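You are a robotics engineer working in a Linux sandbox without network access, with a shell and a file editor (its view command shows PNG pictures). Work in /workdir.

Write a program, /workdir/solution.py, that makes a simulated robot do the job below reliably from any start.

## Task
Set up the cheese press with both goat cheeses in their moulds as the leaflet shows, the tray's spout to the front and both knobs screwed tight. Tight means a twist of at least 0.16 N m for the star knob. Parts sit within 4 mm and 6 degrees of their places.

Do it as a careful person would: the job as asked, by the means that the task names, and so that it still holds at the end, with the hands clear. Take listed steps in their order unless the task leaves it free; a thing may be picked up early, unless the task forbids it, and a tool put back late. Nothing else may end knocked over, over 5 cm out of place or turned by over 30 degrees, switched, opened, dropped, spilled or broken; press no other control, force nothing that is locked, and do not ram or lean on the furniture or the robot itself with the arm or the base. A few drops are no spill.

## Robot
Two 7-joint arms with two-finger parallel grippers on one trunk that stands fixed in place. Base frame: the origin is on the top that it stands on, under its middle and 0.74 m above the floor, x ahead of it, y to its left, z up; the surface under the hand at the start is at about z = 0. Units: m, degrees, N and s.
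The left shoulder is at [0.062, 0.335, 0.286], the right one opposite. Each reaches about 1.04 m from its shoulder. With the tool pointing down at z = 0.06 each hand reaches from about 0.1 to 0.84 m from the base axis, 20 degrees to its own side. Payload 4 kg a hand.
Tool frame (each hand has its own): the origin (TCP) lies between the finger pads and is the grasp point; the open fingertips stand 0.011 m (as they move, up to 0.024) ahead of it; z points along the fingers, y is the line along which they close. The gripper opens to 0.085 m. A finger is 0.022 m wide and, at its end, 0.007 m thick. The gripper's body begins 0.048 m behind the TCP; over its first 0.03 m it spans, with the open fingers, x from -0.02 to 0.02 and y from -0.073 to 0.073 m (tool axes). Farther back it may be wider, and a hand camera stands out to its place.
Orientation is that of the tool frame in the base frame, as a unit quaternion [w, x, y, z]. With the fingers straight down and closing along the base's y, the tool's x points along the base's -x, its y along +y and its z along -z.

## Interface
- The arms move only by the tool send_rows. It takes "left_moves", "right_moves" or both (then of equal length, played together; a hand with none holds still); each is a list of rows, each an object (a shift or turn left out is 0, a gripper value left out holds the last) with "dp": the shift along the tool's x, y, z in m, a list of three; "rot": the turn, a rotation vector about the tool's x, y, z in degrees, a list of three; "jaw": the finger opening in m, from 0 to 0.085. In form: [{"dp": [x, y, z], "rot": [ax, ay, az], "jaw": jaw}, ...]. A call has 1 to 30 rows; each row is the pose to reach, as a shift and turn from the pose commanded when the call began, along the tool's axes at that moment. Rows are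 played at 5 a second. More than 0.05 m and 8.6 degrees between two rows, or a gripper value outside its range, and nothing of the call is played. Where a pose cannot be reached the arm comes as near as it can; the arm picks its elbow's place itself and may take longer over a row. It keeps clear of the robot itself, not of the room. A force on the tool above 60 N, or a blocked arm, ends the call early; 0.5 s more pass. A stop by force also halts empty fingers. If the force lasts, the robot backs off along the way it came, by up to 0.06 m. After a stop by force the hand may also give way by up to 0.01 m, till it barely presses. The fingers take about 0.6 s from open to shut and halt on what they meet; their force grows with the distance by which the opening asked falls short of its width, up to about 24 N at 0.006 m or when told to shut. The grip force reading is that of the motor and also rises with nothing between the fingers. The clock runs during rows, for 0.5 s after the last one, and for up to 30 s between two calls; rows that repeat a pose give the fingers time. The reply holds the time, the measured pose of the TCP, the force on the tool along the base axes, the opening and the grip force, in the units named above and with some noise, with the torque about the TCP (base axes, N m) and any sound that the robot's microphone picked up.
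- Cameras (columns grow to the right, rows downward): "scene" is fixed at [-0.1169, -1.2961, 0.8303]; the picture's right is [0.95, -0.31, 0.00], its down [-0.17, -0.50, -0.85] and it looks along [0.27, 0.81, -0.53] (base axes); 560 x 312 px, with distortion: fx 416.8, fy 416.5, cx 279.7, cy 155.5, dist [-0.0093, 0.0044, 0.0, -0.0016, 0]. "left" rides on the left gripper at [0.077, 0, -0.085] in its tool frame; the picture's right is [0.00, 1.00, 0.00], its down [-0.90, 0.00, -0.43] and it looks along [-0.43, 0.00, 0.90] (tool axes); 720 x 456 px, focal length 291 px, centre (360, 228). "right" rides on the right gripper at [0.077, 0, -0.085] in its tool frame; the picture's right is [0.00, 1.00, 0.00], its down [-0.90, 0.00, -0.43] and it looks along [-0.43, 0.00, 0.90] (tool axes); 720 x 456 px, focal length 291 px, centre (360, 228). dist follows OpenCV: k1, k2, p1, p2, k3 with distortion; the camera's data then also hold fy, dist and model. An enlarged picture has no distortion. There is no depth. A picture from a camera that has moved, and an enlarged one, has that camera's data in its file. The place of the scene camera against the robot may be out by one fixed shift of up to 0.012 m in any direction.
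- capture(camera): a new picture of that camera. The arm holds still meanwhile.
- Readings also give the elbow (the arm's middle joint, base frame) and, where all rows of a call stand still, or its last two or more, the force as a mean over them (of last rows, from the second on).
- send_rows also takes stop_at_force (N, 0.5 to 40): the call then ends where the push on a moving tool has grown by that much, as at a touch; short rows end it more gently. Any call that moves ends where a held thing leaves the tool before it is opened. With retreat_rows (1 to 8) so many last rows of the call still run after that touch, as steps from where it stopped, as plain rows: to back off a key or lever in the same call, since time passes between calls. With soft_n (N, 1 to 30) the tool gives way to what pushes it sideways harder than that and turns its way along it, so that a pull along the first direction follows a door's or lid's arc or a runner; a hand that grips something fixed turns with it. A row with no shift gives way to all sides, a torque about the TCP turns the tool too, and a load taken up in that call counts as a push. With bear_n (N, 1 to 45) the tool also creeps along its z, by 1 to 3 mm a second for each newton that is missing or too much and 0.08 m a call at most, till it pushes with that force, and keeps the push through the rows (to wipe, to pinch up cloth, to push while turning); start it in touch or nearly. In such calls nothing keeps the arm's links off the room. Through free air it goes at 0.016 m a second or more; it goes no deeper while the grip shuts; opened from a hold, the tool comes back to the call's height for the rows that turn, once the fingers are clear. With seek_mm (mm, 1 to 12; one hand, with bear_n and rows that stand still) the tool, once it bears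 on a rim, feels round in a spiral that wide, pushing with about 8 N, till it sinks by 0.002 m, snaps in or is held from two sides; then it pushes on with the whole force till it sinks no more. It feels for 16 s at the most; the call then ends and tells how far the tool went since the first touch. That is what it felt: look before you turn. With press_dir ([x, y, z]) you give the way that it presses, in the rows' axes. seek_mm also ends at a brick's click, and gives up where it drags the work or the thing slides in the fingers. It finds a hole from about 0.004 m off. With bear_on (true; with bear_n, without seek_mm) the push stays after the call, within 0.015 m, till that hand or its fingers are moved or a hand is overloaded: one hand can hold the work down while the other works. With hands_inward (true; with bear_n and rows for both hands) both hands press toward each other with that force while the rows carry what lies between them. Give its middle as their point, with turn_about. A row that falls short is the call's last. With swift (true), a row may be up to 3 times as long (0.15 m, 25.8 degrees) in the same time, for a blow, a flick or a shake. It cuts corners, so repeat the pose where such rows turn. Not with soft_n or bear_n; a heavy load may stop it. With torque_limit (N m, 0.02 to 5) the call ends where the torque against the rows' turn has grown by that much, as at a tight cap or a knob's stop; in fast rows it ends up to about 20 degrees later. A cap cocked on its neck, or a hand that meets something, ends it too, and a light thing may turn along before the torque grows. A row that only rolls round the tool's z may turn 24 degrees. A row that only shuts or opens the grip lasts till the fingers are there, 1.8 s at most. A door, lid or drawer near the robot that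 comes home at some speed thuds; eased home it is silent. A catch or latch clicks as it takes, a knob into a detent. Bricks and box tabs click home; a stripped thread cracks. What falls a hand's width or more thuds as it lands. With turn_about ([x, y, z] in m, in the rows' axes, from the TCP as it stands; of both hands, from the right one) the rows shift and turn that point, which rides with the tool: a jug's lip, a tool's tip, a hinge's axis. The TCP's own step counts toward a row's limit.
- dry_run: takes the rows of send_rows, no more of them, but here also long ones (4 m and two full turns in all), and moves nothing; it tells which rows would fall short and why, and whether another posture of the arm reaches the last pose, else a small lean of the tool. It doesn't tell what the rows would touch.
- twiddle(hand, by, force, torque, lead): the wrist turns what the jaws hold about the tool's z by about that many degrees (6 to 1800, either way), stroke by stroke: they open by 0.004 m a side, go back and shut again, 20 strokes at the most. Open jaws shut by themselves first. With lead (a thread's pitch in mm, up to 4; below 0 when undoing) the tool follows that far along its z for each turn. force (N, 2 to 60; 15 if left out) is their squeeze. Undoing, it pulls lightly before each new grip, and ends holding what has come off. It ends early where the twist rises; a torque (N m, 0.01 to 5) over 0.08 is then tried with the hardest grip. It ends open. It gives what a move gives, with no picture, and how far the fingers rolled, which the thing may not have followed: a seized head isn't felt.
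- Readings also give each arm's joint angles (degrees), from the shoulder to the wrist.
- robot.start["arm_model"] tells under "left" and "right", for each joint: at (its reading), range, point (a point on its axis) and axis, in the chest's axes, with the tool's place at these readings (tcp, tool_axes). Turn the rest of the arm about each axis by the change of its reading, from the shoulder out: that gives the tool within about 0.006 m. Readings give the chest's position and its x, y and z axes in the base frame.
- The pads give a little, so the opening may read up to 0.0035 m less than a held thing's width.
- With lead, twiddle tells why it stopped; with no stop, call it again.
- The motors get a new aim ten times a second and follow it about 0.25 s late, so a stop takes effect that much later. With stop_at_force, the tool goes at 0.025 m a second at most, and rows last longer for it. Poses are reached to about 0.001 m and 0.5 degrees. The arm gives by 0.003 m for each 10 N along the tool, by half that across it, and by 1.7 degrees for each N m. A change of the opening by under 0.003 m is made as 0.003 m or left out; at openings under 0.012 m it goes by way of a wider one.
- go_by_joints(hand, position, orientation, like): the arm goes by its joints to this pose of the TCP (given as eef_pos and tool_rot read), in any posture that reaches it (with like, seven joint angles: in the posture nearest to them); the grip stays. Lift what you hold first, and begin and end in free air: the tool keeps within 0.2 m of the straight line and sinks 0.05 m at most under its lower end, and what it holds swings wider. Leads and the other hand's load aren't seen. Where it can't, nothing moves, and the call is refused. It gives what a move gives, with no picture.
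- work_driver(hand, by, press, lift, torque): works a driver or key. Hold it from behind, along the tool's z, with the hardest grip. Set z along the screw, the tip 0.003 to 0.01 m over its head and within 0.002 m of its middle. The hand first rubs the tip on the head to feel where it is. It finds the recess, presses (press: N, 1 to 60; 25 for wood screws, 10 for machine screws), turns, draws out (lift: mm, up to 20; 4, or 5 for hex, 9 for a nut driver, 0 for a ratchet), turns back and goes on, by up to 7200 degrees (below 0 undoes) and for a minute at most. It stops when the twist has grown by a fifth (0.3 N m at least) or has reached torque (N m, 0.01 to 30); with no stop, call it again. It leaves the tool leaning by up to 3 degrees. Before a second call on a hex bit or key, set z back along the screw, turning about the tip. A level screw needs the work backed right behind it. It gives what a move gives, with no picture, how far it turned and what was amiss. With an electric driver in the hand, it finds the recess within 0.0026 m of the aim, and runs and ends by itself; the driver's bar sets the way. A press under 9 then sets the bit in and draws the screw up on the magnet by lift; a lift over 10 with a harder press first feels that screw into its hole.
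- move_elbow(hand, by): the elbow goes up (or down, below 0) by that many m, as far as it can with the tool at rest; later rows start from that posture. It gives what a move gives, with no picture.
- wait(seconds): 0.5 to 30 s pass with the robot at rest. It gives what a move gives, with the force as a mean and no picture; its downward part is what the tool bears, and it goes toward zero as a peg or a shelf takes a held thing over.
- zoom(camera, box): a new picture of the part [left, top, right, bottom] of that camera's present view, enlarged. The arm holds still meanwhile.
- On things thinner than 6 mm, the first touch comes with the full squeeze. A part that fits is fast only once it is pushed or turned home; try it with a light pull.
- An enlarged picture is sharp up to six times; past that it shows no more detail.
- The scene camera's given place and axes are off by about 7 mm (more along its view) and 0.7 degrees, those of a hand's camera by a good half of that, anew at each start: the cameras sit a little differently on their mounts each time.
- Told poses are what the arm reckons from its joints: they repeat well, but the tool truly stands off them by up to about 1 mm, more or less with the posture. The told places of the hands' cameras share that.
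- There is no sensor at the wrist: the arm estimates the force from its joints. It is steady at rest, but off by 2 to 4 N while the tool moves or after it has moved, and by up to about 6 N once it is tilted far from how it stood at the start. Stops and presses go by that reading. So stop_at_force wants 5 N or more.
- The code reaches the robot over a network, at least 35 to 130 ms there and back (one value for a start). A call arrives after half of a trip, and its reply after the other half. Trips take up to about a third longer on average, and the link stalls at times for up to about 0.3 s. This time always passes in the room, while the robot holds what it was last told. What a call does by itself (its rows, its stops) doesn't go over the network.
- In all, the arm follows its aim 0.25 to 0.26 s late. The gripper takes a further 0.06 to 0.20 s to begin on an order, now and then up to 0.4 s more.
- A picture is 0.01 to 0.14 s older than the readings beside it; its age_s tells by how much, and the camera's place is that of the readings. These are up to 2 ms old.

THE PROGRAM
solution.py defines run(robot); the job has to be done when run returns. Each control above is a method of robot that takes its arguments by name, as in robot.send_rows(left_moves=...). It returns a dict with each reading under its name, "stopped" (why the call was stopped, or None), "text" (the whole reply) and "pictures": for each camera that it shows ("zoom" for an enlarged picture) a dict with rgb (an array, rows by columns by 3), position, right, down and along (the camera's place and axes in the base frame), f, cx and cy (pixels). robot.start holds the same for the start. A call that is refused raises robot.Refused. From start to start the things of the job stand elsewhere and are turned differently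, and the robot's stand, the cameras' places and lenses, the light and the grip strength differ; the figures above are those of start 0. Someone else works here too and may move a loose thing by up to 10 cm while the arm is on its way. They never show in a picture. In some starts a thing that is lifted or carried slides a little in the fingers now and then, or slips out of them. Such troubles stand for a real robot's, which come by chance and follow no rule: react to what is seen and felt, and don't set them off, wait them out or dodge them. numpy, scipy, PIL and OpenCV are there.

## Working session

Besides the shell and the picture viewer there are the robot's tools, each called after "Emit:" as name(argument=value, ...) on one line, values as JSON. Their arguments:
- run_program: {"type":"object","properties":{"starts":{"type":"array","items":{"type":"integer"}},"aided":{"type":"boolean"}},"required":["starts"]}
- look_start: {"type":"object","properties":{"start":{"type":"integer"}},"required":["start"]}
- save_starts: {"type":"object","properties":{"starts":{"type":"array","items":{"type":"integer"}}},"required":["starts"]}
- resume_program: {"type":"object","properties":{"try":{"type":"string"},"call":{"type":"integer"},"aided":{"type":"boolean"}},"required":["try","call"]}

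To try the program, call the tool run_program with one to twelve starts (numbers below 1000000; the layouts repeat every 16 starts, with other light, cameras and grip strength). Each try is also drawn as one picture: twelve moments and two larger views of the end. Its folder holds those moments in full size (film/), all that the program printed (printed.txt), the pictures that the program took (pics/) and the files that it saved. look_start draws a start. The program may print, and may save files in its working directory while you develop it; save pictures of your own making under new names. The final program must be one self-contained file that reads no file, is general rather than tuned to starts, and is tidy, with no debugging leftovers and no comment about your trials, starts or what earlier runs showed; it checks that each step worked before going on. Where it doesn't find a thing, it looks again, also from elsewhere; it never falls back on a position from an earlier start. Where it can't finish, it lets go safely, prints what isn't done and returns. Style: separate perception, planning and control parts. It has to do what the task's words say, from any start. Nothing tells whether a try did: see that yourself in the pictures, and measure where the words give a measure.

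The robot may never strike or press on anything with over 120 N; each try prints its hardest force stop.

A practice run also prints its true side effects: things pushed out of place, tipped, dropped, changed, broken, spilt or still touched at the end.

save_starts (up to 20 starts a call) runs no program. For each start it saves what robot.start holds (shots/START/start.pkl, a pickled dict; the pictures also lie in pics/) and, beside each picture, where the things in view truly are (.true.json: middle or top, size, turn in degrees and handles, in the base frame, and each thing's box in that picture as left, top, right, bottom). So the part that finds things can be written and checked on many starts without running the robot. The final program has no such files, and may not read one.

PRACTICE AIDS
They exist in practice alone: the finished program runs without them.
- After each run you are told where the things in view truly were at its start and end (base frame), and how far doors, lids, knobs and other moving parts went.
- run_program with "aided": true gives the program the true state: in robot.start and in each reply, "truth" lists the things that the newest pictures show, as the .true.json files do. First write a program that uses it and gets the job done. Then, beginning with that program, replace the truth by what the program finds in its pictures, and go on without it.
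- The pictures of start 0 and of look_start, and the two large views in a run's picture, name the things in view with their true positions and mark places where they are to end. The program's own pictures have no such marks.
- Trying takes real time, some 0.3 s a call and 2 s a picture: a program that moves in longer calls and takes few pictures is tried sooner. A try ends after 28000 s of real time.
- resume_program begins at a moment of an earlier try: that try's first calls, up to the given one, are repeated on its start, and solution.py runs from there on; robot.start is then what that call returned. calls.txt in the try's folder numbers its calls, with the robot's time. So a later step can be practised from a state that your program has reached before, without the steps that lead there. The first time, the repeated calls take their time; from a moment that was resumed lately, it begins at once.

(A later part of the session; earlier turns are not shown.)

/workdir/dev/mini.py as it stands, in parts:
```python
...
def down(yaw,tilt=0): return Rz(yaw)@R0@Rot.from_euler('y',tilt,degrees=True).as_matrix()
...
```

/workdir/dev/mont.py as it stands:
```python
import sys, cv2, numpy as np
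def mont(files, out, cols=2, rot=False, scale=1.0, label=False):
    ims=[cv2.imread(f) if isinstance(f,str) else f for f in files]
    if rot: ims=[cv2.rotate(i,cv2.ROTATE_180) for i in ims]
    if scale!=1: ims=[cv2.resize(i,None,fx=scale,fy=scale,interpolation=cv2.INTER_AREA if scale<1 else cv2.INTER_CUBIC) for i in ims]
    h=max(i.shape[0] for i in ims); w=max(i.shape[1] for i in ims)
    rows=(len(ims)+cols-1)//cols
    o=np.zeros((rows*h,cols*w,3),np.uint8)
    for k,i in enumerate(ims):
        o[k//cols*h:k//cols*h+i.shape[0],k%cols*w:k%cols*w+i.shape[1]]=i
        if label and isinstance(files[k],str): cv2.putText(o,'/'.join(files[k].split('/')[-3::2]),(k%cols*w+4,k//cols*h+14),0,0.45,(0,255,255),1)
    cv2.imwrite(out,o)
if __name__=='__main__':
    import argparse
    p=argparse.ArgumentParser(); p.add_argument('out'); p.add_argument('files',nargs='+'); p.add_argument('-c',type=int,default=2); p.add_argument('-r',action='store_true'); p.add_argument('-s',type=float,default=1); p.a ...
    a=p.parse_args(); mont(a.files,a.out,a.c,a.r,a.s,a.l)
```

Emit:
run_program(starts=[0], aided=true)

```text
start 0: the program ran to its end; ended at 91 s after 66 calls; force stops 0; side effects: none; picture: runs/005_start0/film.png
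truly, at the start (base frame, m): press base middle [0.321, -0.188, 0.076], turned 87.0 degrees; whey tray middle [0.406, 0.039, 0.009], turned -100.0 degrees; drain plate middle [0.495, -0.209, 0.014], turned -12.0 degrees; cheese mould middle [0.209, 0.083, 0.028], turned 110.0 degrees; fresh goat cheese middle [0.186, -0.569, 0.027], turned -97.0 degrees; wooden follower middle [0.384, -0.409, 0.022], turned 27.0 degrees; cheese mould middle [0.289, 0.177, 0.028], turned -61.0 degrees; fresh goat cheese middle [0.3, -0.602, 0.027], turned -97.0 degrees; wooden follower middle [0.506, -0.45, 0.022], turned 32.0 degrees; press beam middle [0.127, -0.19, 0.009], turned -144.0 degrees; star knob middle [0.286, -0.401, 0.009], turned 161.0 degrees; star knob middle [0.202, -0.454, 0.009], turned -115.0 degrees; leaflet middle [0.612, 0.147, 0.133], turned -87.0 degrees
truly, at the end (base frame, m): press base middle [0.321, -0.188, 0.076], turned 87.0 degrees; whey tray middle [0.406, 0.039, 0.009], turned -100.0 degrees; drain plate middle [0.495, -0.209, 0.014], turned -12.0 degrees; cheese mould middle [0.209, 0.083, 0.028], turned 110.0 degrees; fresh goat cheese middle [0.186, -0.569, 0.027], turned -97.0 degrees; wooden follower middle [0.384, -0.409, 0.022], turned 27.0 degrees; cheese mould middle [0.289, 0.177, 0.028], turned -61.0 degrees; fresh goat cheese middle [0.3, -0.602, 0.027], turned -97.0 degrees; wooden follower middle [0.506, -0.45, 0.022], turned 32.0 degrees; press beam middle [0.127, -0.19, 0.009], turned -144.0 degrees; star knob middle [0.286, -0.401, 0.009], turned 161.0 degrees; star knob middle [0.202, -0.454, 0.009], turned -115.0 degrees; leaflet middle [0.612, 0.147, 0.133], turned -87.0 degrees
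, 160.4] None [] t 53.1 9.49
right mv [ 0.186 -0.569  0.22 ] err [ 0.1  0.6 -0.4] rot [-0.08 -0.22 -0.23] F [0.9, -0.2, -1.7] w 0.0852 0.0 j [36.1, -20.5, 82.1, 124.7, 23.5, 60.1, 173.6] None [] t 58.2 15.25
right mv [ 0.232  -0.6076  0.167 ] err [-0.1 -0.3 -0.3] rot [-0.12 -0.32 -0.23] F [2.3, 1.4, -0.5] w 0.0852 0.0 j [63.8, -33.3, 101.5, 122.0, 39.6, 57.4, 156.2] None [] t 60.3 7.46
right mv [ 0.186 -0.569  0.147] err [ 6.4 -6.   2.6] rot [-0.09  2.54  0.11] F [-0.1, -0.1, 1.0] w 0.0852 0.1 j [33.5, -30.5, 82.5, 145.0, 55.4, 32.7, 146.3] None [] t 61.8 3.66
  !! None ['right hand out of reach, approached as far as the arm can: row 3 (row 3: joint 4 at its end (1 is at the shoulder); short by 0.009 m and 3.0 degrees)', "right joints allow a turn about the tool's z of: [360.0, -70.0]"]
right mv [ 0.1924 -0.575   0.25  ] err [ 1.4 -0.1  0.6] rot [-0.15 -0.07  0.13] F [2.2, -0.4, -0.1] w 0.0852 0.1 j [40.4, -29.6, 74.6, 119.3, 30.1, 71.8, 161.7] None [] t 63.3 6.15
right mv [ 0.35 -0.3   0.25] err [-0.1 -0.2 -0.4] rot [-0.    0.16  0.16] F [1.0, -0.5, -0.2] w 0.0852 0.1 j [41.8, 1.1, 37.6, 117.0, -0.9, 62.1, 86.1] None [] t 66.3 9.48
right mv [ 0.25 -0.12  0.2 ] err [-0.7 -0.4  0.4] rot [-0.02 -0.26  0.08] F [0.4, -0.5, 0.0] w 0.0852 0.1 j [72.2, 4.8, 26.6, 124.1, -2.8, 51.9, 1.0] None [] t 68.6 6.37
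right mv [ 0.32 -0.17  0.2 ] err [-0.4  0.8  0. ] rot [0.17 0.13 0.05] F [-1.1, 0.0, 0.1] w 0.0852 0.0 j [64.9, 18.1, 24.9, 111.7, 8.2, 65.2, 45.4] None [] t 71.8 10.23
right mv [ 0.35 -0.1   0.3 ] err [ 0.4 -0.1 -0.3] rot [ 0.23 -0.23  0.  ] F [1.8, -0.4, -0.2] w 0.0852 0.0 j [70.7, 10.5, 39.4, 98.4, -7.2, 73.7, -29.6] None [] t 75.2 10.67
left mv [0.36 0.2  0.3 ] err [ 0.1 -0.7 -0.1] rot [ 0.24 -0.08  0.16] F [-2.3, 0.1, 0.5] w 0.0852 0.0 j [3.6, 4.6, -21.4, 103.6, 1.9, 72.0, 64.6] None [] t 77.3 6.94
left mv [0.36 0.2  0.3 ] err [ 0.3  0.6 -0.2] rot [0.23 0.   0.  ] F [-0.8, -0.3, -2.1] w 0.0852 0.0 j [5.1, 4.5, -19.2, 103.6, 1.4, 72.1, 155.3] None [] t 80.6 9.87
right mv [ 0.35 -0.1   0.25] err [0.4 0.4 0.2] rot [-0.04 -0.05 -0.07] F [0.4, 0.4, -1.8] w 0.0852 0.1 j [30.0, 25.3, 49.4, 132.9, -71.6, 87.0, -23.6] None [] t 84.3 11.7
left mv [0.36 0.2  0.3 ] err [ 0.2  0.3 -0.3] rot [ 0.16 -0.    0.08] F [-3.2, -1.1, 0.9] w 0.0852 0.1 j [9.9, 4.2, -14.3, 103.9, 1.2, 71.9, 65.5] None [] t 87.6 10.31
left mv [0.36 0.2  0.3 ] err [0.4 0.3 0.1] rot [ 0.34 -0.   -0.  ] F [-0.9, 2.2, -0.5] w 0.0852 0.0 j [14.4, 4.2, -9.7, 103.6, 1.0, 72.4, -24.3] None [] t 90.9 9.95
```

```bash
cd /workdir; grep -B1 '!!' runs/005_start0/printed.txt | cut -c1-400; ls runs/005_start0/pics/*zoom.png | wc -l; python3 dev/mont.py dev/a.png $(ls runs/005_start0/pics/*zoom.png | head -n 9) -c 3 -s 0.92 -l;  python3 dev/mont.py dev/b.png $(ls runs/005_start0/pics/*zoom.png | tail -n +10) $(ls runs/005_start0/pics/*right.png | tail -n 3) -c 4 -s 0.68 -l
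```

```text
right mv [ 0.286 -0.401  0.129] err [ 14.2 -12.1   6.7] rot [0.07 6.41 0.03] F [0.6, -0.5, -0.2] w 0.0852 0.2 j [-35.1, 4.7, -25.1, 144.7, 25.2, 21.1, 127.4] None [] t 50.7 4.48
  !! None ['right hand out of reach, approached as far as the arm can: row 3 (row 3: joint 4 at its end (1 is at the shoulder); short by 0.02 m and 6.0 degrees)', "right joints allow a turn about the tool's z of: [310.0, -50.0]"]
--
right mv [ 0.186 -0.569  0.147] err [ 6.4 -6.   2.6] rot [-0.09  2.54  0.11] F [-0.1, -0.1, 1.0] w 0.0852 0.1 j [33.5, -30.5, 82.5, 145.0, 55.4, 32.7, 146.3] None [] t 61.8 3.66
  !! None ['right hand out of reach, approached as far as the arm can: row 3 (row 3: joint 4 at its end (1 is at the shoulder); short by 0.009 m and 3.0 degrees)', "right joints allow a turn about the tool's z of: [360.0, -70.0]"]
24
```

View /workdir/dev/a.png

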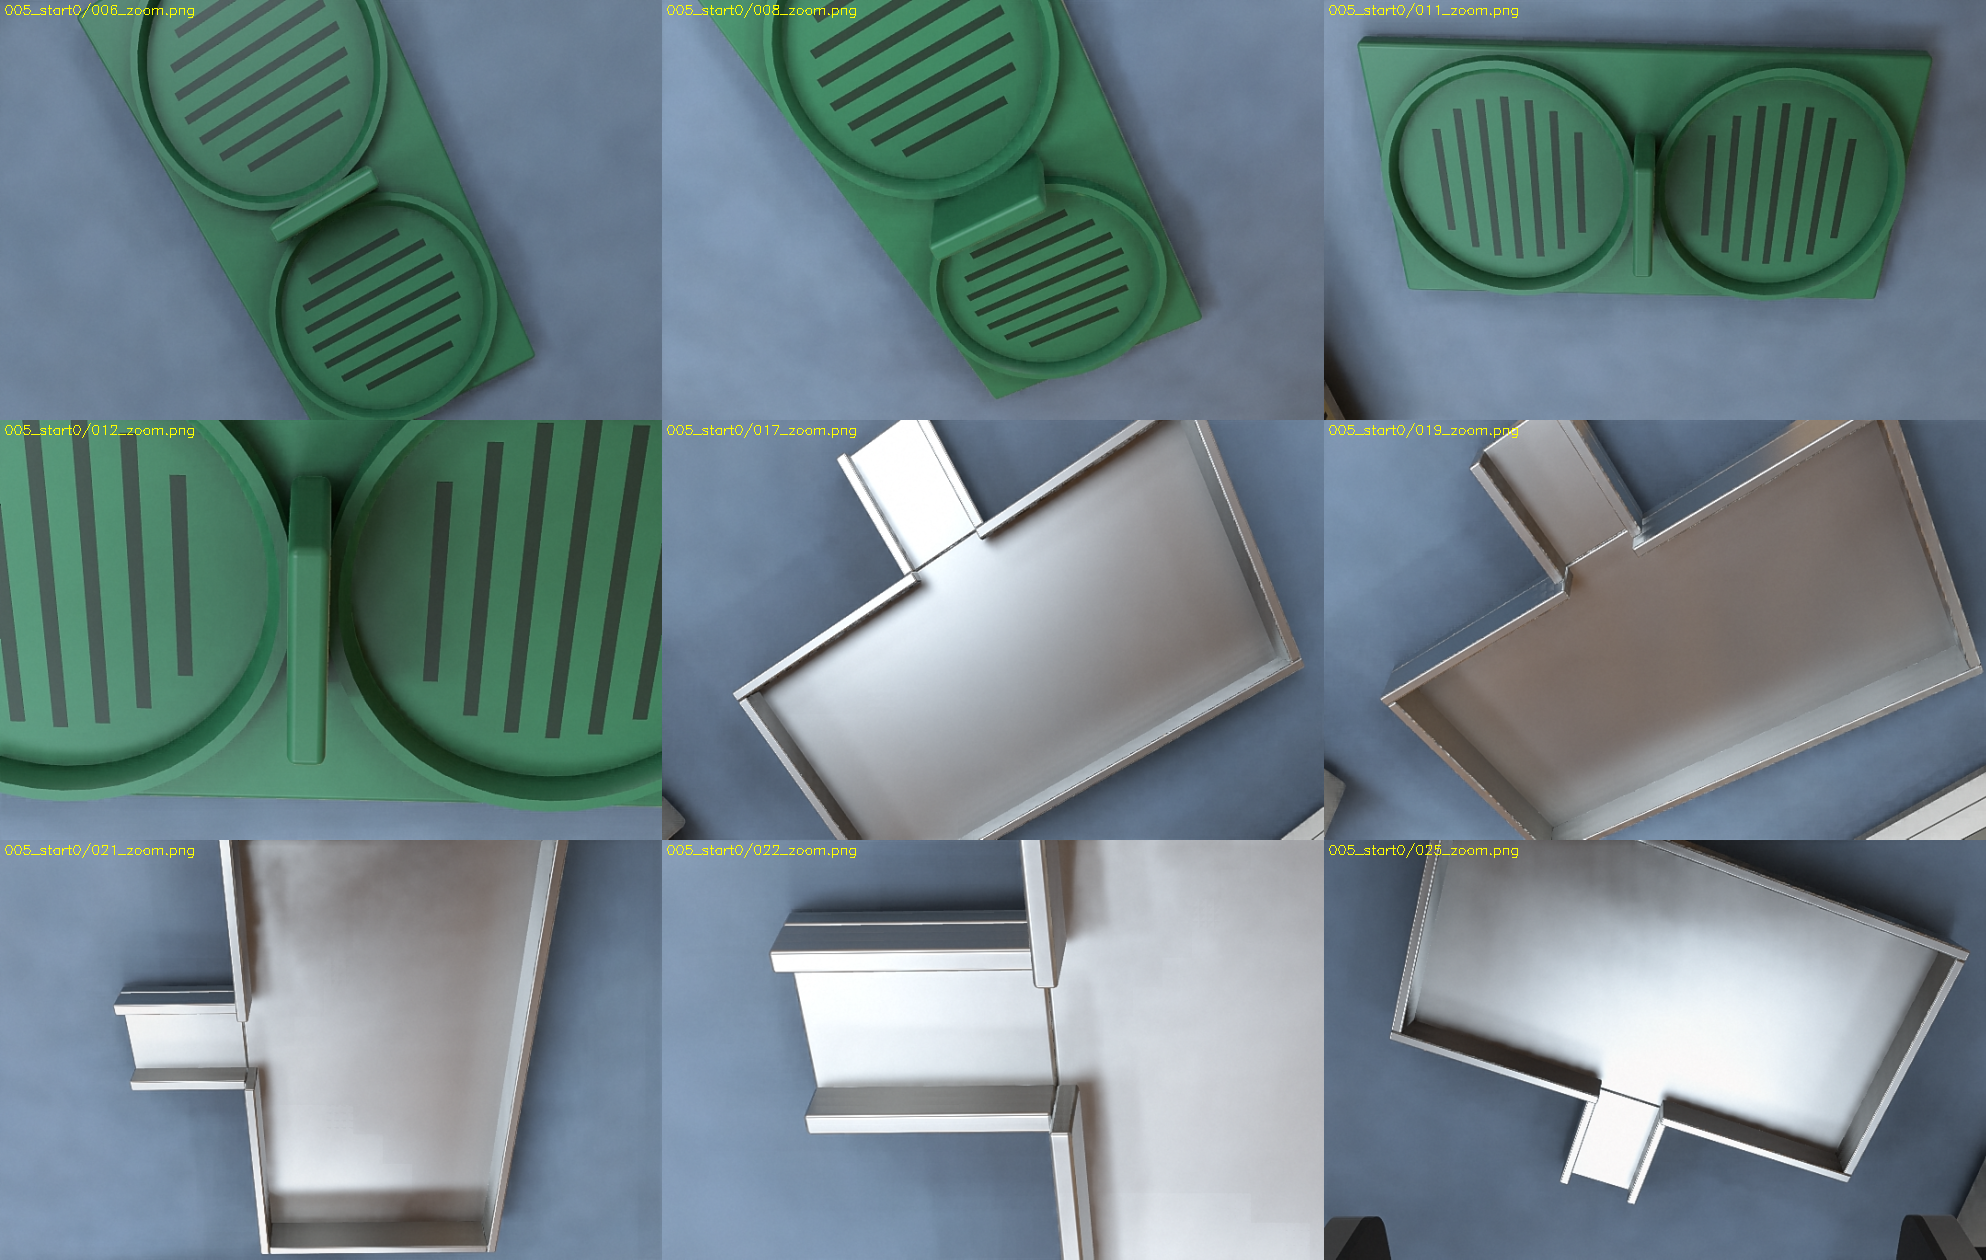

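View /workdir/dev/b.png

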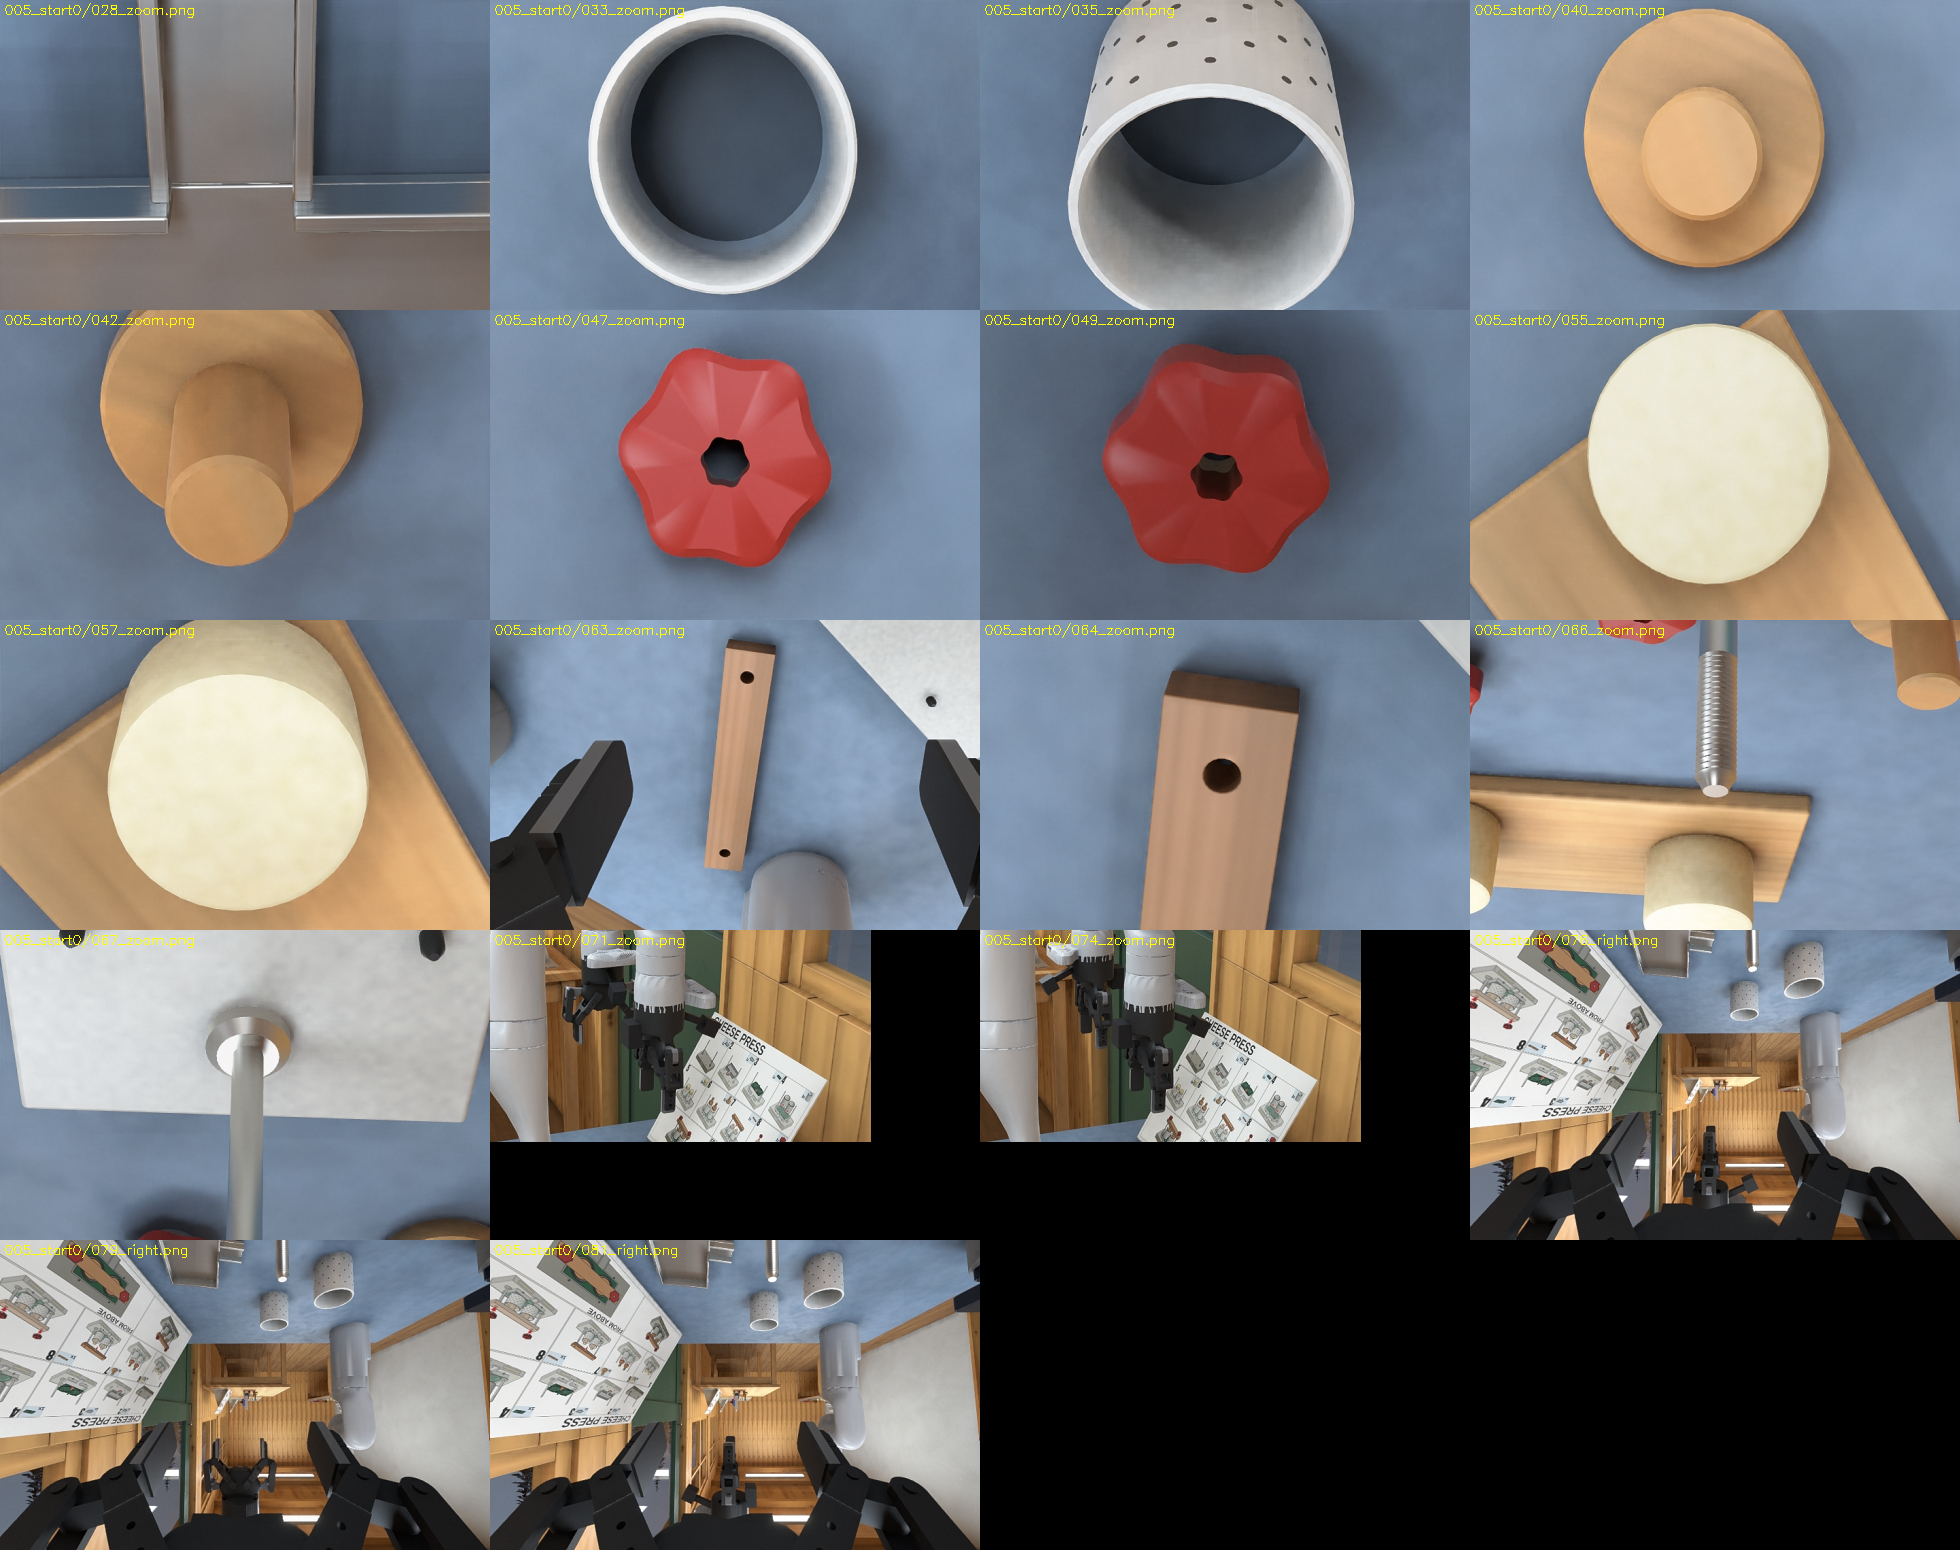

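```bash
cd /workdir; mkdir -p src; cat > dev/core0.py <<'EOF'
import numpy as np, cv2, pickle, glob
from scipy.spatial.transform import Rotation
MM=1e-3
def frame(position=(0,0,0), rotation=None):
    T=np.eye(4); T[:3,3]=position
    if rotation is not None: T[:3,:3]=rotation
    return T
def upright(x,y,z=0,yaw=0): return frame((x,y,z),Rotation.from_euler('z',yaw,degrees=True).as_matrix())
def nudge(d): return frame(d[:3],Rotation.from_rotvec(d[3:],degrees=True).as_matrix())
def apply(T,p): return np.asarray(p)@T[:3,:3].T+T[:3,3]
inv=np.linalg.inv
class View:
    def __init__(s,pic):
        s.rgb=pic['rgb']; s.f=pic['f']; s.c=np.array([pic['cx'],pic['cy']])-0.5
        R=Rotation.from_matrix(np.array([pic['right'],pic['down'],pic['along']]).T).as_matrix()
        s.told=frame(pic['position'],R); s.pose=s.told
        s.img=cv2.GaussianBlur(np.log(s.rgb.astype('f4')+25),(0,0),1.0)
    def project(s,P,pose=None):
        q=apply(inv(s.pose if pose is None else pose),P); return q[...,:2]/q[...,2:]*s.f+s.c
    def ortho(s,T,w,h,res=1e-4):
        u,v=np.meshgrid(np.arange(-w/2,w/2,res),np.arange(-h/2,h/2,res))
        uv=s.project(apply(T,np.stack([u,-v,0*u],-1))).astype('f4')
        return cv2.remap(s.rgb,uv[...,0],uv[...,1],cv2.INTER_CUBIC)
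def load(run,n):
    st=pickle.load(open(f'{run}/pics/{n:03d}.pkl','rb'))
    f=[g for g in glob.glob(f'{run}/pics/{n:03d}_*.png')][0]
    return st,f
EOF
ls runs/005_start0/pics | head -30; python3 - <<'EOF'
import sys; sys.path.insert(0,'/workdir/dev')
from core0 import *
import json
for run in ('runs/004_start0','runs/005_start0'):
    pk=sorted(glob.glob(run+'/pics/*.pkl')); pn=[f for f in sorted(glob.glob(run+'/pics/*.png')) if '/000' not in f]
    print(len(pk),len(pn))
    M=[]
    for a,b in zip(pk,pn):
        st=pickle.load(open(a,'rb')); 
        if st['call'][1]['camera']!='right': continue
        q=st['right_tool_rot']; T=frame(st['right_eef_pos'],Rotation.from_quat(q[1:]+q[:1]).as_matrix())
        p=st['pic']; C=frame(p['position'],np.array([p['right'],p['down'],p['along']]).T)
        m=inv(T)@C; M.append(np.r_[m[:3,3]*1000,m[:3,2],m[:3,0]])
    np.set_printoptions(precision=4,suppress=True,linewidth=150); print(np.mean(M,0),np.std(M,0))
EOF
```

```text
000_left.json
000_left.png
000_right.json
000_right.png
000_scene.json
000_scene.png
005.pkl
006_zoom.json
006_zoom.png
007.pkl
008_zoom.json
008_zoom.png
009.pkl
010.pkl
011_zoom.json
011_zoom.png
012_zoom.json
012_zoom.png
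014.pkl
016.pkl
017_zoom.json
017_zoom.png
018.pkl
019.pkl
019_zoom.json
019_zoom.png
021.pkl
021_zoom.json
021_zoom.png
022_zoom.json
21 21
[ 77.3823   0.0859 -85.1661  -0.4308  -0.0008   0.9024  -0.0004   1.       0.0007] [1.0789 0.6145 0.3554 0.0011 0.0012 0.0005 0.0007 0.     0.0013]
27 27
[ 77.3165  -0.6251 -85.1032  -0.431   -0.0001   0.9024  -0.0002   1.      -0.    ] [0.8618 0.8587 0.3547 0.0014 0.0012 0.0007 0.0006 0.     0.0013]
```

```bash
cd /workdir; python3 - <<'EOF'
import sys; sys.path.insert(0,'/workdir/dev')
from core0 import *
np.set_printoptions(precision=2,suppress=True,linewidth=150)
N=frame([.077,0,-.085],np.array([[0,1,0],[-np.cos(np.radians(25.5)),0,-np.sin(np.radians(25.5))],[-np.sin(np.radians(25.5)),0,np.cos(np.radians(25.5))]]).T)
for run in ('runs/004_start0','runs/005_start0'):
    pk=sorted(glob.glob(run+'/pics/*.pkl'))
    for a in pk[:14]:
        st=pickle.load(open(a,'rb')); 
        q=st['right_tool_rot']; T=frame(st['right_eef_pos'],Rotation.from_quat(q[1:]+q[:1]).as_matrix())
        p=st['pic']; C=frame(p['position'],np.array([p['right'],p['down'],p['along']]).T)
        T2=C@inv(N); m=inv(T)@T2
        print(T[:3,3], round(np.degrees(np.arctan2(-T[0,1],T[1,1]))),'base',(T2[:3,3]-T[:3,3])*1000,'tool',m[:3,3]*1000,Rotation.from_matrix(m[:3,:3]).as_rotvec(degrees=True))
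for s in range(16):
    st=pickle.load(open(f'shots/{s}/start.pkl','rb'))
    o=[]
    for h in ('left','right'):
        q=st[h+'_tool_rot']; T=frame(st[h+'_eef_pos'],Rotation.from_quat(q[1:]+q[:1]).as_matrix())
        p=st['pictures'][h]; C=frame(p['position'],np.array([p['right'],p['down'],p['along']]).T)
        T2=C@inv(N); m=inv(T)@T2; o+=[(T2[:3,3]-T[:3,3])*1000,Rotation.from_matrix(m[:3,:3]).as_rotvec(degrees=True)]
    print(s,*o)
EOF
```

```text
[ 0.32 -0.19  0.27] 0 base [-1.21  0.37 -0.03] tool [1.21 0.37 0.02] [ 0.01 -0.01  0.03]
[ 0.32 -0.19  0.27] -90 base [-0.93  0.01  0.19] tool [ 0.01 -0.93 -0.19] [-0.04 -0.15 -0.  ]
[ 0.32 -0.19  0.27] -180 base [-1.15  0.35 -0.13] tool [-1.15 -0.35  0.13] [-0.06  0.1  -0.01]
[ 0.32 -0.19  0.27] 90 base [-1.07  0.38  0.  ] tool [-0.38  1.07 -0.01] [0.07 0.08 0.06]
[ 0.44 -0.19  0.21] 180 base [-1.58  0.67  0.12] tool [-1.57 -0.67  0.27] [-0.05  0.04  0.05]
[ 0.44 -0.19  0.21] 180 base [-1.56  0.68  0.18] tool [-1.56 -0.68  0.21] [-0.04  0.06  0.05]
[ 0.26 -0.19  0.21] 0 base [-1.21  0.14 -0.31] tool [1.22 0.14 0.26] [ 0.01 -0.03  0.05]
[0.41 0.04 0.25] 0 base [-1.26  0.18  0.21] tool [ 1.26  0.19 -0.2 ] [ 0.11 -0.01  0.07]
[0.34 0.04 0.21] 0 base [-0.82  0.55  0.58] tool [ 0.35  0.55 -0.94] [ 0.13 -0.06 -0.02]
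[ 0.49 -0.21  0.29] 0 base [-1.43  0.06  0.  ] tool [1.43 0.06 0.02] [ 0.01 -0.05  0.04]
[ 0.41 -0.21  0.25] 0 base [-0.9   0.32  0.25] tool [ 0.61  0.31 -0.71] [ 0.12 -0.1  -0.06]
[0.22 0.08 0.18] 0 base [-0.88  0.19 -0.04] tool [0.88 0.18 0.05] [ 0.13 -0.02 -0.03]
[0.15 0.08 0.14] 0 base [-0.92  0.27  0.45] tool [ 0.51  0.26 -0.89] [ 0.05 -0.05  0.01]
[ 0.38 -0.41  0.25] 0 base [-0.97  0.15  0.32] tool [ 0.97  0.14 -0.31] [ 0.1  -0.1  -0.02]
[ 0.54 -0.25  0.15] -40 base [-1.44  0.3   0.36] tool [ 1.29 -0.69 -0.36] [ 0.   -0.12  0.08]
[ 0.49 -0.21  0.13] -40 base [-0.84  0.01  0.25] tool [ 0.53 -0.54 -0.46] [-0.04 -0.01 -0.03]
[ 0.5  -0.21  0.13] -100 base [-1.33  0.5   0.31] tool [ 0.17 -1.39 -0.36] [-0.08 -0.08  0.01]
[ 0.5  -0.21  0.13] -100 base [-1.39  0.48  0.31] tool [ 0.14 -1.46 -0.36] [-0.09 -0.08 -0.01]
[0.45 0.   0.15] -40 base [-1.57 -0.01  0.13] tool [ 1.2  -1.02 -0.13] [ 0.09 -0.02  0.  ]
[0.41 0.04 0.13] -40 base [-1.19  0.01  0.21] tool [ 0.79 -0.76 -0.51] [ 0.03 -0.05  0.  ]
[0.41 0.04 0.13] -100 base [-1.42  0.22  0.13] tool [-0.06 -1.44 -0.11] [-0.1  -0.06  0.03]
[0.41 0.04 0.13] -100 base [-1.48  0.31  0.21] tool [-0.   -1.51 -0.22] [-0.11 -0.05  0.  ]
[0.41 0.04 0.13] -170 base [-1.34  0.5  -0.31] tool [-1.24 -0.72  0.32] [-0.07  0.05  0.01]
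[0.41 0.04 0.13] -10 base [-1.38  0.27  0.28] tool [ 1.29  0.03 -0.63] [ 0.12 -0.04  0.07]
[0.26 0.04 0.17] -40 base [-1.04 -0.05  0.2 ] tool [ 0.76 -0.71 -0.2 ] [ 0.02 -0.01  0.03]
[0.21 0.08 0.15] -40 base [-1.14 -0.07  0.56] tool [ 0.59 -0.77 -0.82] [ 0.05 -0.09  0.05]
[ 0.43 -0.45  0.16] -40 base [-1.41  0.06  0.62] tool [ 1.12 -0.85 -0.63] [ 0.1  -0.06  0.06]
[ 0.38 -0.41  0.14] -40 base [-1.1   0.12  0.28] tool [ 0.76 -0.62 -0.57] [-0.01 -0.12 -0.01]
0 [-0.87  0.33 -0.09] [ 0.08 -0.08  0.07] [-1.13  0.23  0.15] [ 0.08 -0.11  0.04]
1 [ 1.2   0.48 -0.38] [-0.    0.06 -0.09] [ 1.37  0.41 -0.02] [-0.02  0.09 -0.1 ]
2 [ 0.09 -0.88 -0.12] [-0.16  0.01  0.07] [-0.14 -0.8   0.14] [-0.07  0.08 -0.02]
3 [ 0.37 -0.72 -0.54] [ 0.02  0.07 -0.04] [ 0.48 -1.3  -0.32] [-0.01  0.01 -0.14]
4 [ 0.07 -0.59 -0.03] [-0.07  0.02 -0.03] [ 0.35 -1.07 -0.06] [-0.03  0.01 -0.07]
5 [ 0.59 -0.67 -0.41] [-0.04  0.01  0.03] [ 0.57 -0.6  -0.12] [-0.09  0.02  0.03]
6 [ 0.09  0.85 -1.89] [-0.   -0.04 -0.03] [-0.42  0.89 -0.01] [ 0.04  0.01 -0.08]
7 [ 0.65 -0.98 -0.34] [0.03 0.1  0.07] [ 0.62 -1.17 -0.07] [-0.01  0.05  0.07]
8 [ 0.94 -0.63  0.02] [-0.09  0.02 -0.02] [ 1.27 -0.88  0.15] [-0.03 -0.04  0.02]
9 [ 1.01  0.47 -0.29] [ 0.08  0.07 -0.02] [ 1.19  0.29 -0.21] [ 0.01  0.05 -0.02]
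10 [ 0.61  0.74 -0.09] [-0.01 -0.01  0.1 ] [0.89 0.27 0.19] [ 0.01 -0.06  0.1 ]
11 [-0.01  0.77 -0.11] [ 0.03 -0.06 -0.03] [0.08 1.26 0.18] [-0.05  0.01 -0.05]
12 [ 0.77 -1.25 -0.11] [ 0.07  0.09 -0.03] [ 0.64 -1.28  0.05] [ 0.08  0.08 -0.05]
13 [-0.1   0.95 -0.41] [ 0.05  0.05 -0.05] [-0.34  0.95 -0.04] [ 0.01 -0.05 -0.04]
14 [ 0.3   0.85 -0.2 ] [0.07 0.   0.  ] [0.22 1.04 0.13] [0.05 0.05 0.03]
15 [ 0.77 -0.49 -0.22] [-0.05 -0.1   0.06] [ 0.73 -0.92  0.01] [-0.05 -0.09 -0.  ]
```

```bash
cd /workdir; cat > src/10_geometry.py <<'EOF'
# ----------------------------------------------------------------------------
# Geometry
# ----------------------------------------------------------------------------

def frame(position=(0, 0, 0), rotation=None):
    pose = np.eye(4)
    pose[:3, 3] = position
    if rotation is not None:
        pose[:3, :3] = rotation
    return pose


def turn(vector):
    """Rotation matrix of a rotation vector in degrees."""
    return cv2.Rodrigues(np.radians(np.array(vector, float)))[0]


def turn_between(first, second):
    """Rotation vector, in degrees and in the axes of `first`, that leads to `second`."""
    return Rotation.from_matrix(first[:3, :3].T @ second[:3, :3]).as_rotvec(degrees=True)


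def upright(x=0.0, y=0.0, z=0.0, yaw=0.0):
    return frame((x, y, z), turn((0, 0, yaw)))


def nudge(six):
    """Small rigid motion from a shift in mm and a rotation vector in degrees."""
    return frame(np.array(six[:3]) * MM, turn(six[3:]))


def shifted(pose, shift):
    return frame(shift) @ pose


def raised(pose, height):
    return shifted(pose, (0, 0, height))


def at_height(pose, z):
    return raised(pose, z - pose[2, 3])


def carry(pose, points):
    return np.asarray(points) @ pose[:3, :3].T + pose[:3, 3]


def wrap(angle, period=360.0):
    return (angle + period / 2) % period - period / 2


def yaw_of(pose):
    """Turn about the vertical, read from the y axis so that it serves parts and tools alike."""
    return np.degrees(np.arctan2(-pose[0, 1], pose[1, 1]))


def lean_of(pose):
    return np.degrees(np.arccos(np.clip(pose[2, 2], -1, 1)))


def gap(first, second):
    """Level distance between two poses."""
    return norm(first[:2, 3] - second[:2, 3])


def unit(vectors):
    return vectors / (norm(vectors, axis=-1, keepdims=True) + 1e-12)


def tool_pose(position, yaw):
    """Pose of a tool that points straight down."""
    return frame(position, turn((0, 0, yaw)) @ np.diag([-1.0, 1.0, -1.0]))


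class Shape:
    """The edges and solids of a part in its own frame. Built in mm, kept in m."""

    def __init__(self, spacing=2.0):
        self.spacing = spacing
        self.points = np.zeros((0, 3))
        self.tangents = np.zeros((0, 3))
        self.blocks = []
        self.drums = []

    def curve(self, points):
        points = np.array(points, float)
        self.points = np.vstack([self.points, (points[1:] + points[:-1]) / 2 * MM])
        self.tangents = np.vstack([self.tangents, unit(np.diff(points, axis=0))])

    def line(self, start, end):
        count = max(3, int(norm(np.subtract(end, start)) / self.spacing))
        self.curve(np.linspace(start, end, count + 3)[1:-1])

    def chain(self, corners, z):
        for start, end in zip(corners, corners[1:]):
            self.line((*start, z), (*end, z))

    def rectangle(self, half_x, half_y, z):
        self.chain([(a * half_x, b * half_y) for a, b in CORNERS + CORNERS[:1]], z)

    def circle(self, radius, z, x=0.0, y=0.0):
        angle = np.linspace(0, 2 * np.pi, max(17, int(2 * np.pi * radius / self.spacing)))
        radius = radius / np.cos(angle[1] / 2)
        self.curve(np.c_[x + radius * np.cos(angle), y + radius * np.sin(angle), 0 * angle + z])

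    def block(self, low, high):
        self.blocks.append((np.array(low) * MM, np.array(high) * MM))

    def drum(self, radius, bottom, top, x=0.0, y=0.0, bore=0.0, flanks=True):
        self.drums.append((np.array([x, y]) * MM, radius * MM, bore * MM, bottom * MM, top * MM,
                           flanks))

    def edges(self, eye):
        """Edge points and their tangents as seen from `eye`, the flanks of drums included."""
        points, tangents = [self.points], [self.tangents]
        for centre, radius, _, bottom, top, flanks in self.drums:
            away = eye[:2] - centre
            if not flanks or norm(away) < 1.2 * radius:
                continue
            heights = np.arange(bottom + MM, top - MM / 2, self.spacing * MM)
            for side in (-1, 1):
                angle = np.arctan2(away[1], away[0]) + side * np.arccos(radius / norm(away))
                spot = centre + radius * np.array([np.cos(angle), np.sin(angle)])
                points.append(np.c_[np.tile(spot, (len(heights), 1)), heights])
                tangents.append(np.tile([0.0, 0.0, 1.0], (len(heights), 1)))
        points, tangents = np.vstack(points), np.vstack(tangents)
        seen = ~self.hides(eye, points, -0.25 * MM)
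        return points[seen], tangents[seen]

    def hides(self, eye, points, margin):
        """Which points have a solid, grown by `margin`, between them and the eye."""
        ray = eye - points
        ray = np.where(np.abs(ray) < 1e-9, 1e-9, ray)
        hidden = np.zeros(len(points), bool)
        for low, high in self.blocks:
            ends = np.stack([(low - margin - points) / ray, (high + margin - points) / ray])
            enter, leave = ends.min(0).max(1), ends.max(0).min(1)
            hidden |= np.minimum(leave, 1) > np.maximum(enter, 0)
        square = (ray[:, :2] ** 2).sum(1)
        for centre, radius, bore, bottom, top, _ in self.drums:
            offset = points[:, :2] - centre
            middle = -(offset * ray[:, :2]).sum(1) / square
            miss = (offset ** 2).sum(1) - middle ** 2 * square
            half = np.sqrt(np.maximum((radius + margin) ** 2 - miss, 0) / square)
            hollow = np.sqrt(np.maximum((bore - margin) ** 2 * (bore > 0) - miss, 0) / square)
            ends = (np.array([[bottom - margin], [top + margin]]) - points[:, 2]) / ray[:, 2]
            enter = np.maximum(np.maximum(ends.min(0), 0), middle - half)
            leave = np.minimum(np.minimum(ends.max(0), 1), middle + half)
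            hidden |= (leave > enter) & ((enter < middle - hollow) | (leave > middle + hollow))
        return hidden


EOF
cat > src/00_head.py <<'EOF'
"""Sets up the cheese press: tray, drain plate, moulds, cheeses, followers, beam and knobs.

Perception fits edge models of the parts to the hand cameras' pictures, planning picks hands,
grips and routes, and control moves the arms. The job at the end ties the three together.
"""
from dataclasses import dataclass, field
from functools import cached_property
from itertools import product

import cv2
import numpy as np
from numpy.linalg import inv, norm
from scipy.spatial.transform import Rotation

MM = 0.001
CORNERS = [(-1, -1), (1, -1), (1, 1), (-1, 1)]


EOF
cat > dev/meas.py <<'EOF'
import sys,glob,pickle
exec(open('/workdir/src/00_head.py').read()); exec(open('/workdir/src/10_geometry.py').read())
from scipy.optimize import least_squares
np.set_printoptions(precision=2,suppress=True,linewidth=150)
s_,c_=np.sin(np.radians(25.5)),np.cos(np.radians(25.5))
NOM=frame([.077,0,-.085],np.array([[0,1,0],[-c_,0,-s_],[-s_,0,c_]]).T)
class V:
    def __init__(s,st,rgb):
        p=st['pic']; s.rgb=rgb; s.f=p['f']; s.c=np.array([p['cx'],p['cy']])-0.5
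        R=Rotation.from_matrix(np.array([p['right'],p['down'],p['along']]).T).as_matrix()
        s.told=frame(p['position'],R); s.pose=s.told
        g=cv2.GaussianBlur(rgb.astype('f4'),(0,0),1.0)
        s.gx=cv2.Sobel(g,-1,1,0)/8; s.gy=cv2.Sobel(g,-1,0,1)/8
    def project(s,P,pose=None):
        q=carry(inv(s.pose if pose is None else pose),P); return q[...,:2]/q[...,2:]*s.f+s.c
    def ortho(s,T,w,h,res=1e-4):
        u,v=np.meshgrid(np.arange(-w/2,w/2,res),np.arange(-h/2,h/2,res))
        uv=s.project(carry(T,np.stack([u,-v,0*u],-1))).astype('f4')
        return cv2.remap(s.rgb,uv[...,0],uv[...,1],cv2.INTER_CUBIC)[...,::-1].copy()
    def match(s,P,Tn,reach):
        uv=s.project(P); t=unit(s.project(P+Tn*1e-4)-uv); n=np.c_[-t[:,1],t[:,0]]
        k=np.arange(-reach,reach+1); q=(uv[:,None]+k[None,:,None]*n[:,None]).astype('f4')
        gx=cv2.remap(s.gx,q[...,0],q[...,1],1); gy=cv2.remap(s.gy,q[...,0],q[...,1],1)
        a=norm(gx*n[:,None,0:1]+gy*n[:,None,1:2],axis=-1); b=norm(gx*t[:,None,0:1]+gy*t[:,None,1:2],axis=-1)
        sc=(a-b)*np.exp(-(k/reach)**2*1.5); i=np.clip(sc.argmax(1),1,len(k)-2); r=np.arange(len(P))
        l,m,h=a[r,i-1],a[r,i],a[r,i+1]
        for _ in range(2):
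            i=np.clip(i+(h>m)-(l>m)*1*(h<=m),1,len(k)-2); l,m,h=a[r,i-1],a[r,i],a[r,i+1]
        ok=(m>2.5)&(m>=l)&(m>=h)&(uv>4).all(1)&(uv<[715,451]).all(1)&(m>2*b[r,i])
        off=k[i]+0.5*(l-h)/(l-2*m+h-1e-6)
        return ok,uv+off[:,None]*n,n
def views(run):
    pk=sorted(glob.glob(run+'/pics/*.pkl')); pn=[f for f in sorted(glob.glob(run+'/pics/*.png')) if '/000' not in f]
    return {int(b.split('/')[-1][:3]):V(pickle.load(open(a,'rb')),cv2.imread(b)[...,::-1].copy()) for a,b in zip(pk,pn)}
def draw(v,shape,T):
    im=v.rgb[...,::-1].copy(); P,_=shape.edges(carry(inv(T),v.pose[:3,3]))
    for u in v.project(carry(T,P)): cv2.circle(im,tuple(int(x) for x in np.round(u*8)),6,(0,0,255),-1,16,3)
    return im
def bundle(make,dims,T0,vs,mount,free_mount=False,reaches=(14,8,5,3,3),zfree=0.01,jit=0.3):
    names=list(dims); x=np.r_[np.zeros(6),[dims[k] for k in names],mount,np.zeros(3*len(vs))]; x0=x.copy(); n=len(names)
    def un(x):
        return T0@nudge(x[:6]),make(**dict(zip(names,x[6:6+n]))),[frame(x[12+n+3*i:15+n+3*i]*MM)@v.told@nudge(x[6+n:12+n]) for i,v in enumerate(vs)]
    sig=np.r_[20,20,zfree,.01,.01,20,np.full(n,3.),np.full(6,10 if free_mount else 1e-3),np.full(3*len(vs),jit)]
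    for reach in reaches:
        T,sh,C=un(x); obs=[]
        for v,c in zip(vs,C):
            v.pose=c; vis=~sh.hides(carry(inv(T),c[:3,3]),sh.points,-.25*MM)
            ok,uv,nn=v.match(carry(T,sh.points),sh.tangents@T[:3,:3].T,reach); ok&=vis; obs.append((ok,uv[ok],nn[ok]))
        def res(x):
            T,sh,C=un(x); r=np.concatenate([((v.project(carry(T,sh.points[ok]),c)-uv)*nn).sum(1) for v,c,(ok,uv,nn) in zip(vs,C,obs)])
            k=reach/4; return np.r_[np.sign(r)*k*np.sqrt(np.log1p((r/k)**2)),(x-x0)/sig]
        x=least_squares(res,x,diff_step=None,x_scale=1.0,method='lm',max_nfev=20*len(x)).x
    T,sh,C=un(x)
    for v,c in zip(vs,C): v.pose=c
    print('pose',T[:3,3]*1000,round(yaw_of(T),2),{k:round(float(a),2) for k,a in zip(names,x[6:])},'mount',x[6+n:12+n],'rms',res(x).std().round(2),'\n jit',x[12+n:])
    return T,sh,x[6+n:12+n]
class S(Shape):
    def line(s,a,b): s.curve(np.linspace(a,b,30)[1:-1])
    def circle(s,r,z,x=0,y=0):
        a=np.linspace(0,2*np.pi,41); r=r/np.cos(a[1]/2); s.curve(np.c_[x+r*np.cos(a),y+r*np.sin(a),0*a+z])
EOF
cat > dev/m1.py <<'EOF'
exec(open('/workdir/dev/meas.py').read())
from mont import mont
A=views('runs/004_start0'); print(list(A))
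vs=[A[k] for k in list(A)[:5]]+[A[20]]
def base(h,px,py,pr,pz,rx,cr,tz,tr):
    s=S(); s.rectangle(115,62,h); s.block((-115,-62,0),(115,62,h))
    for a,b in CORNERS: s.circle(pr,h+pz,a*px,b*py)
    for a in (-1,1): s.circle(cr,h+1,a*rx); s.circle(tr,tz,a*rx); s.drum(4.5,h,140,a*rx)
    return s
T,sh,m=bundle(base,dict(h=24,px=50,py=43,pr=3,pz=3,rx=85,cr=10,tz=151,tr=2.7),upright(.321,-.188,0,87),vs,np.zeros(6),True,reaches=(20,14,8,5,3,3),jit=0.1)
mont([draw(v,sh,T) for v in vs],'dev/a.png',2)
EOF
cd /workdir; PYTHONPATH=dev python3 dev/m1.py
```

```text
Traceback (most recent call last):
  File "/workdir/dev/m1.py", line 1, in <module>
    exec(open('/workdir/dev/meas.py').read())
    ~~~~^^^^^^^^^^^^^^^^^^^^^^^^^^^^^^^^^^^^^
  File "<string>", line 2, in <module>
  File "<string>", line 10, in <module>
ModuleNotFoundError: No module named 'cv2'
```

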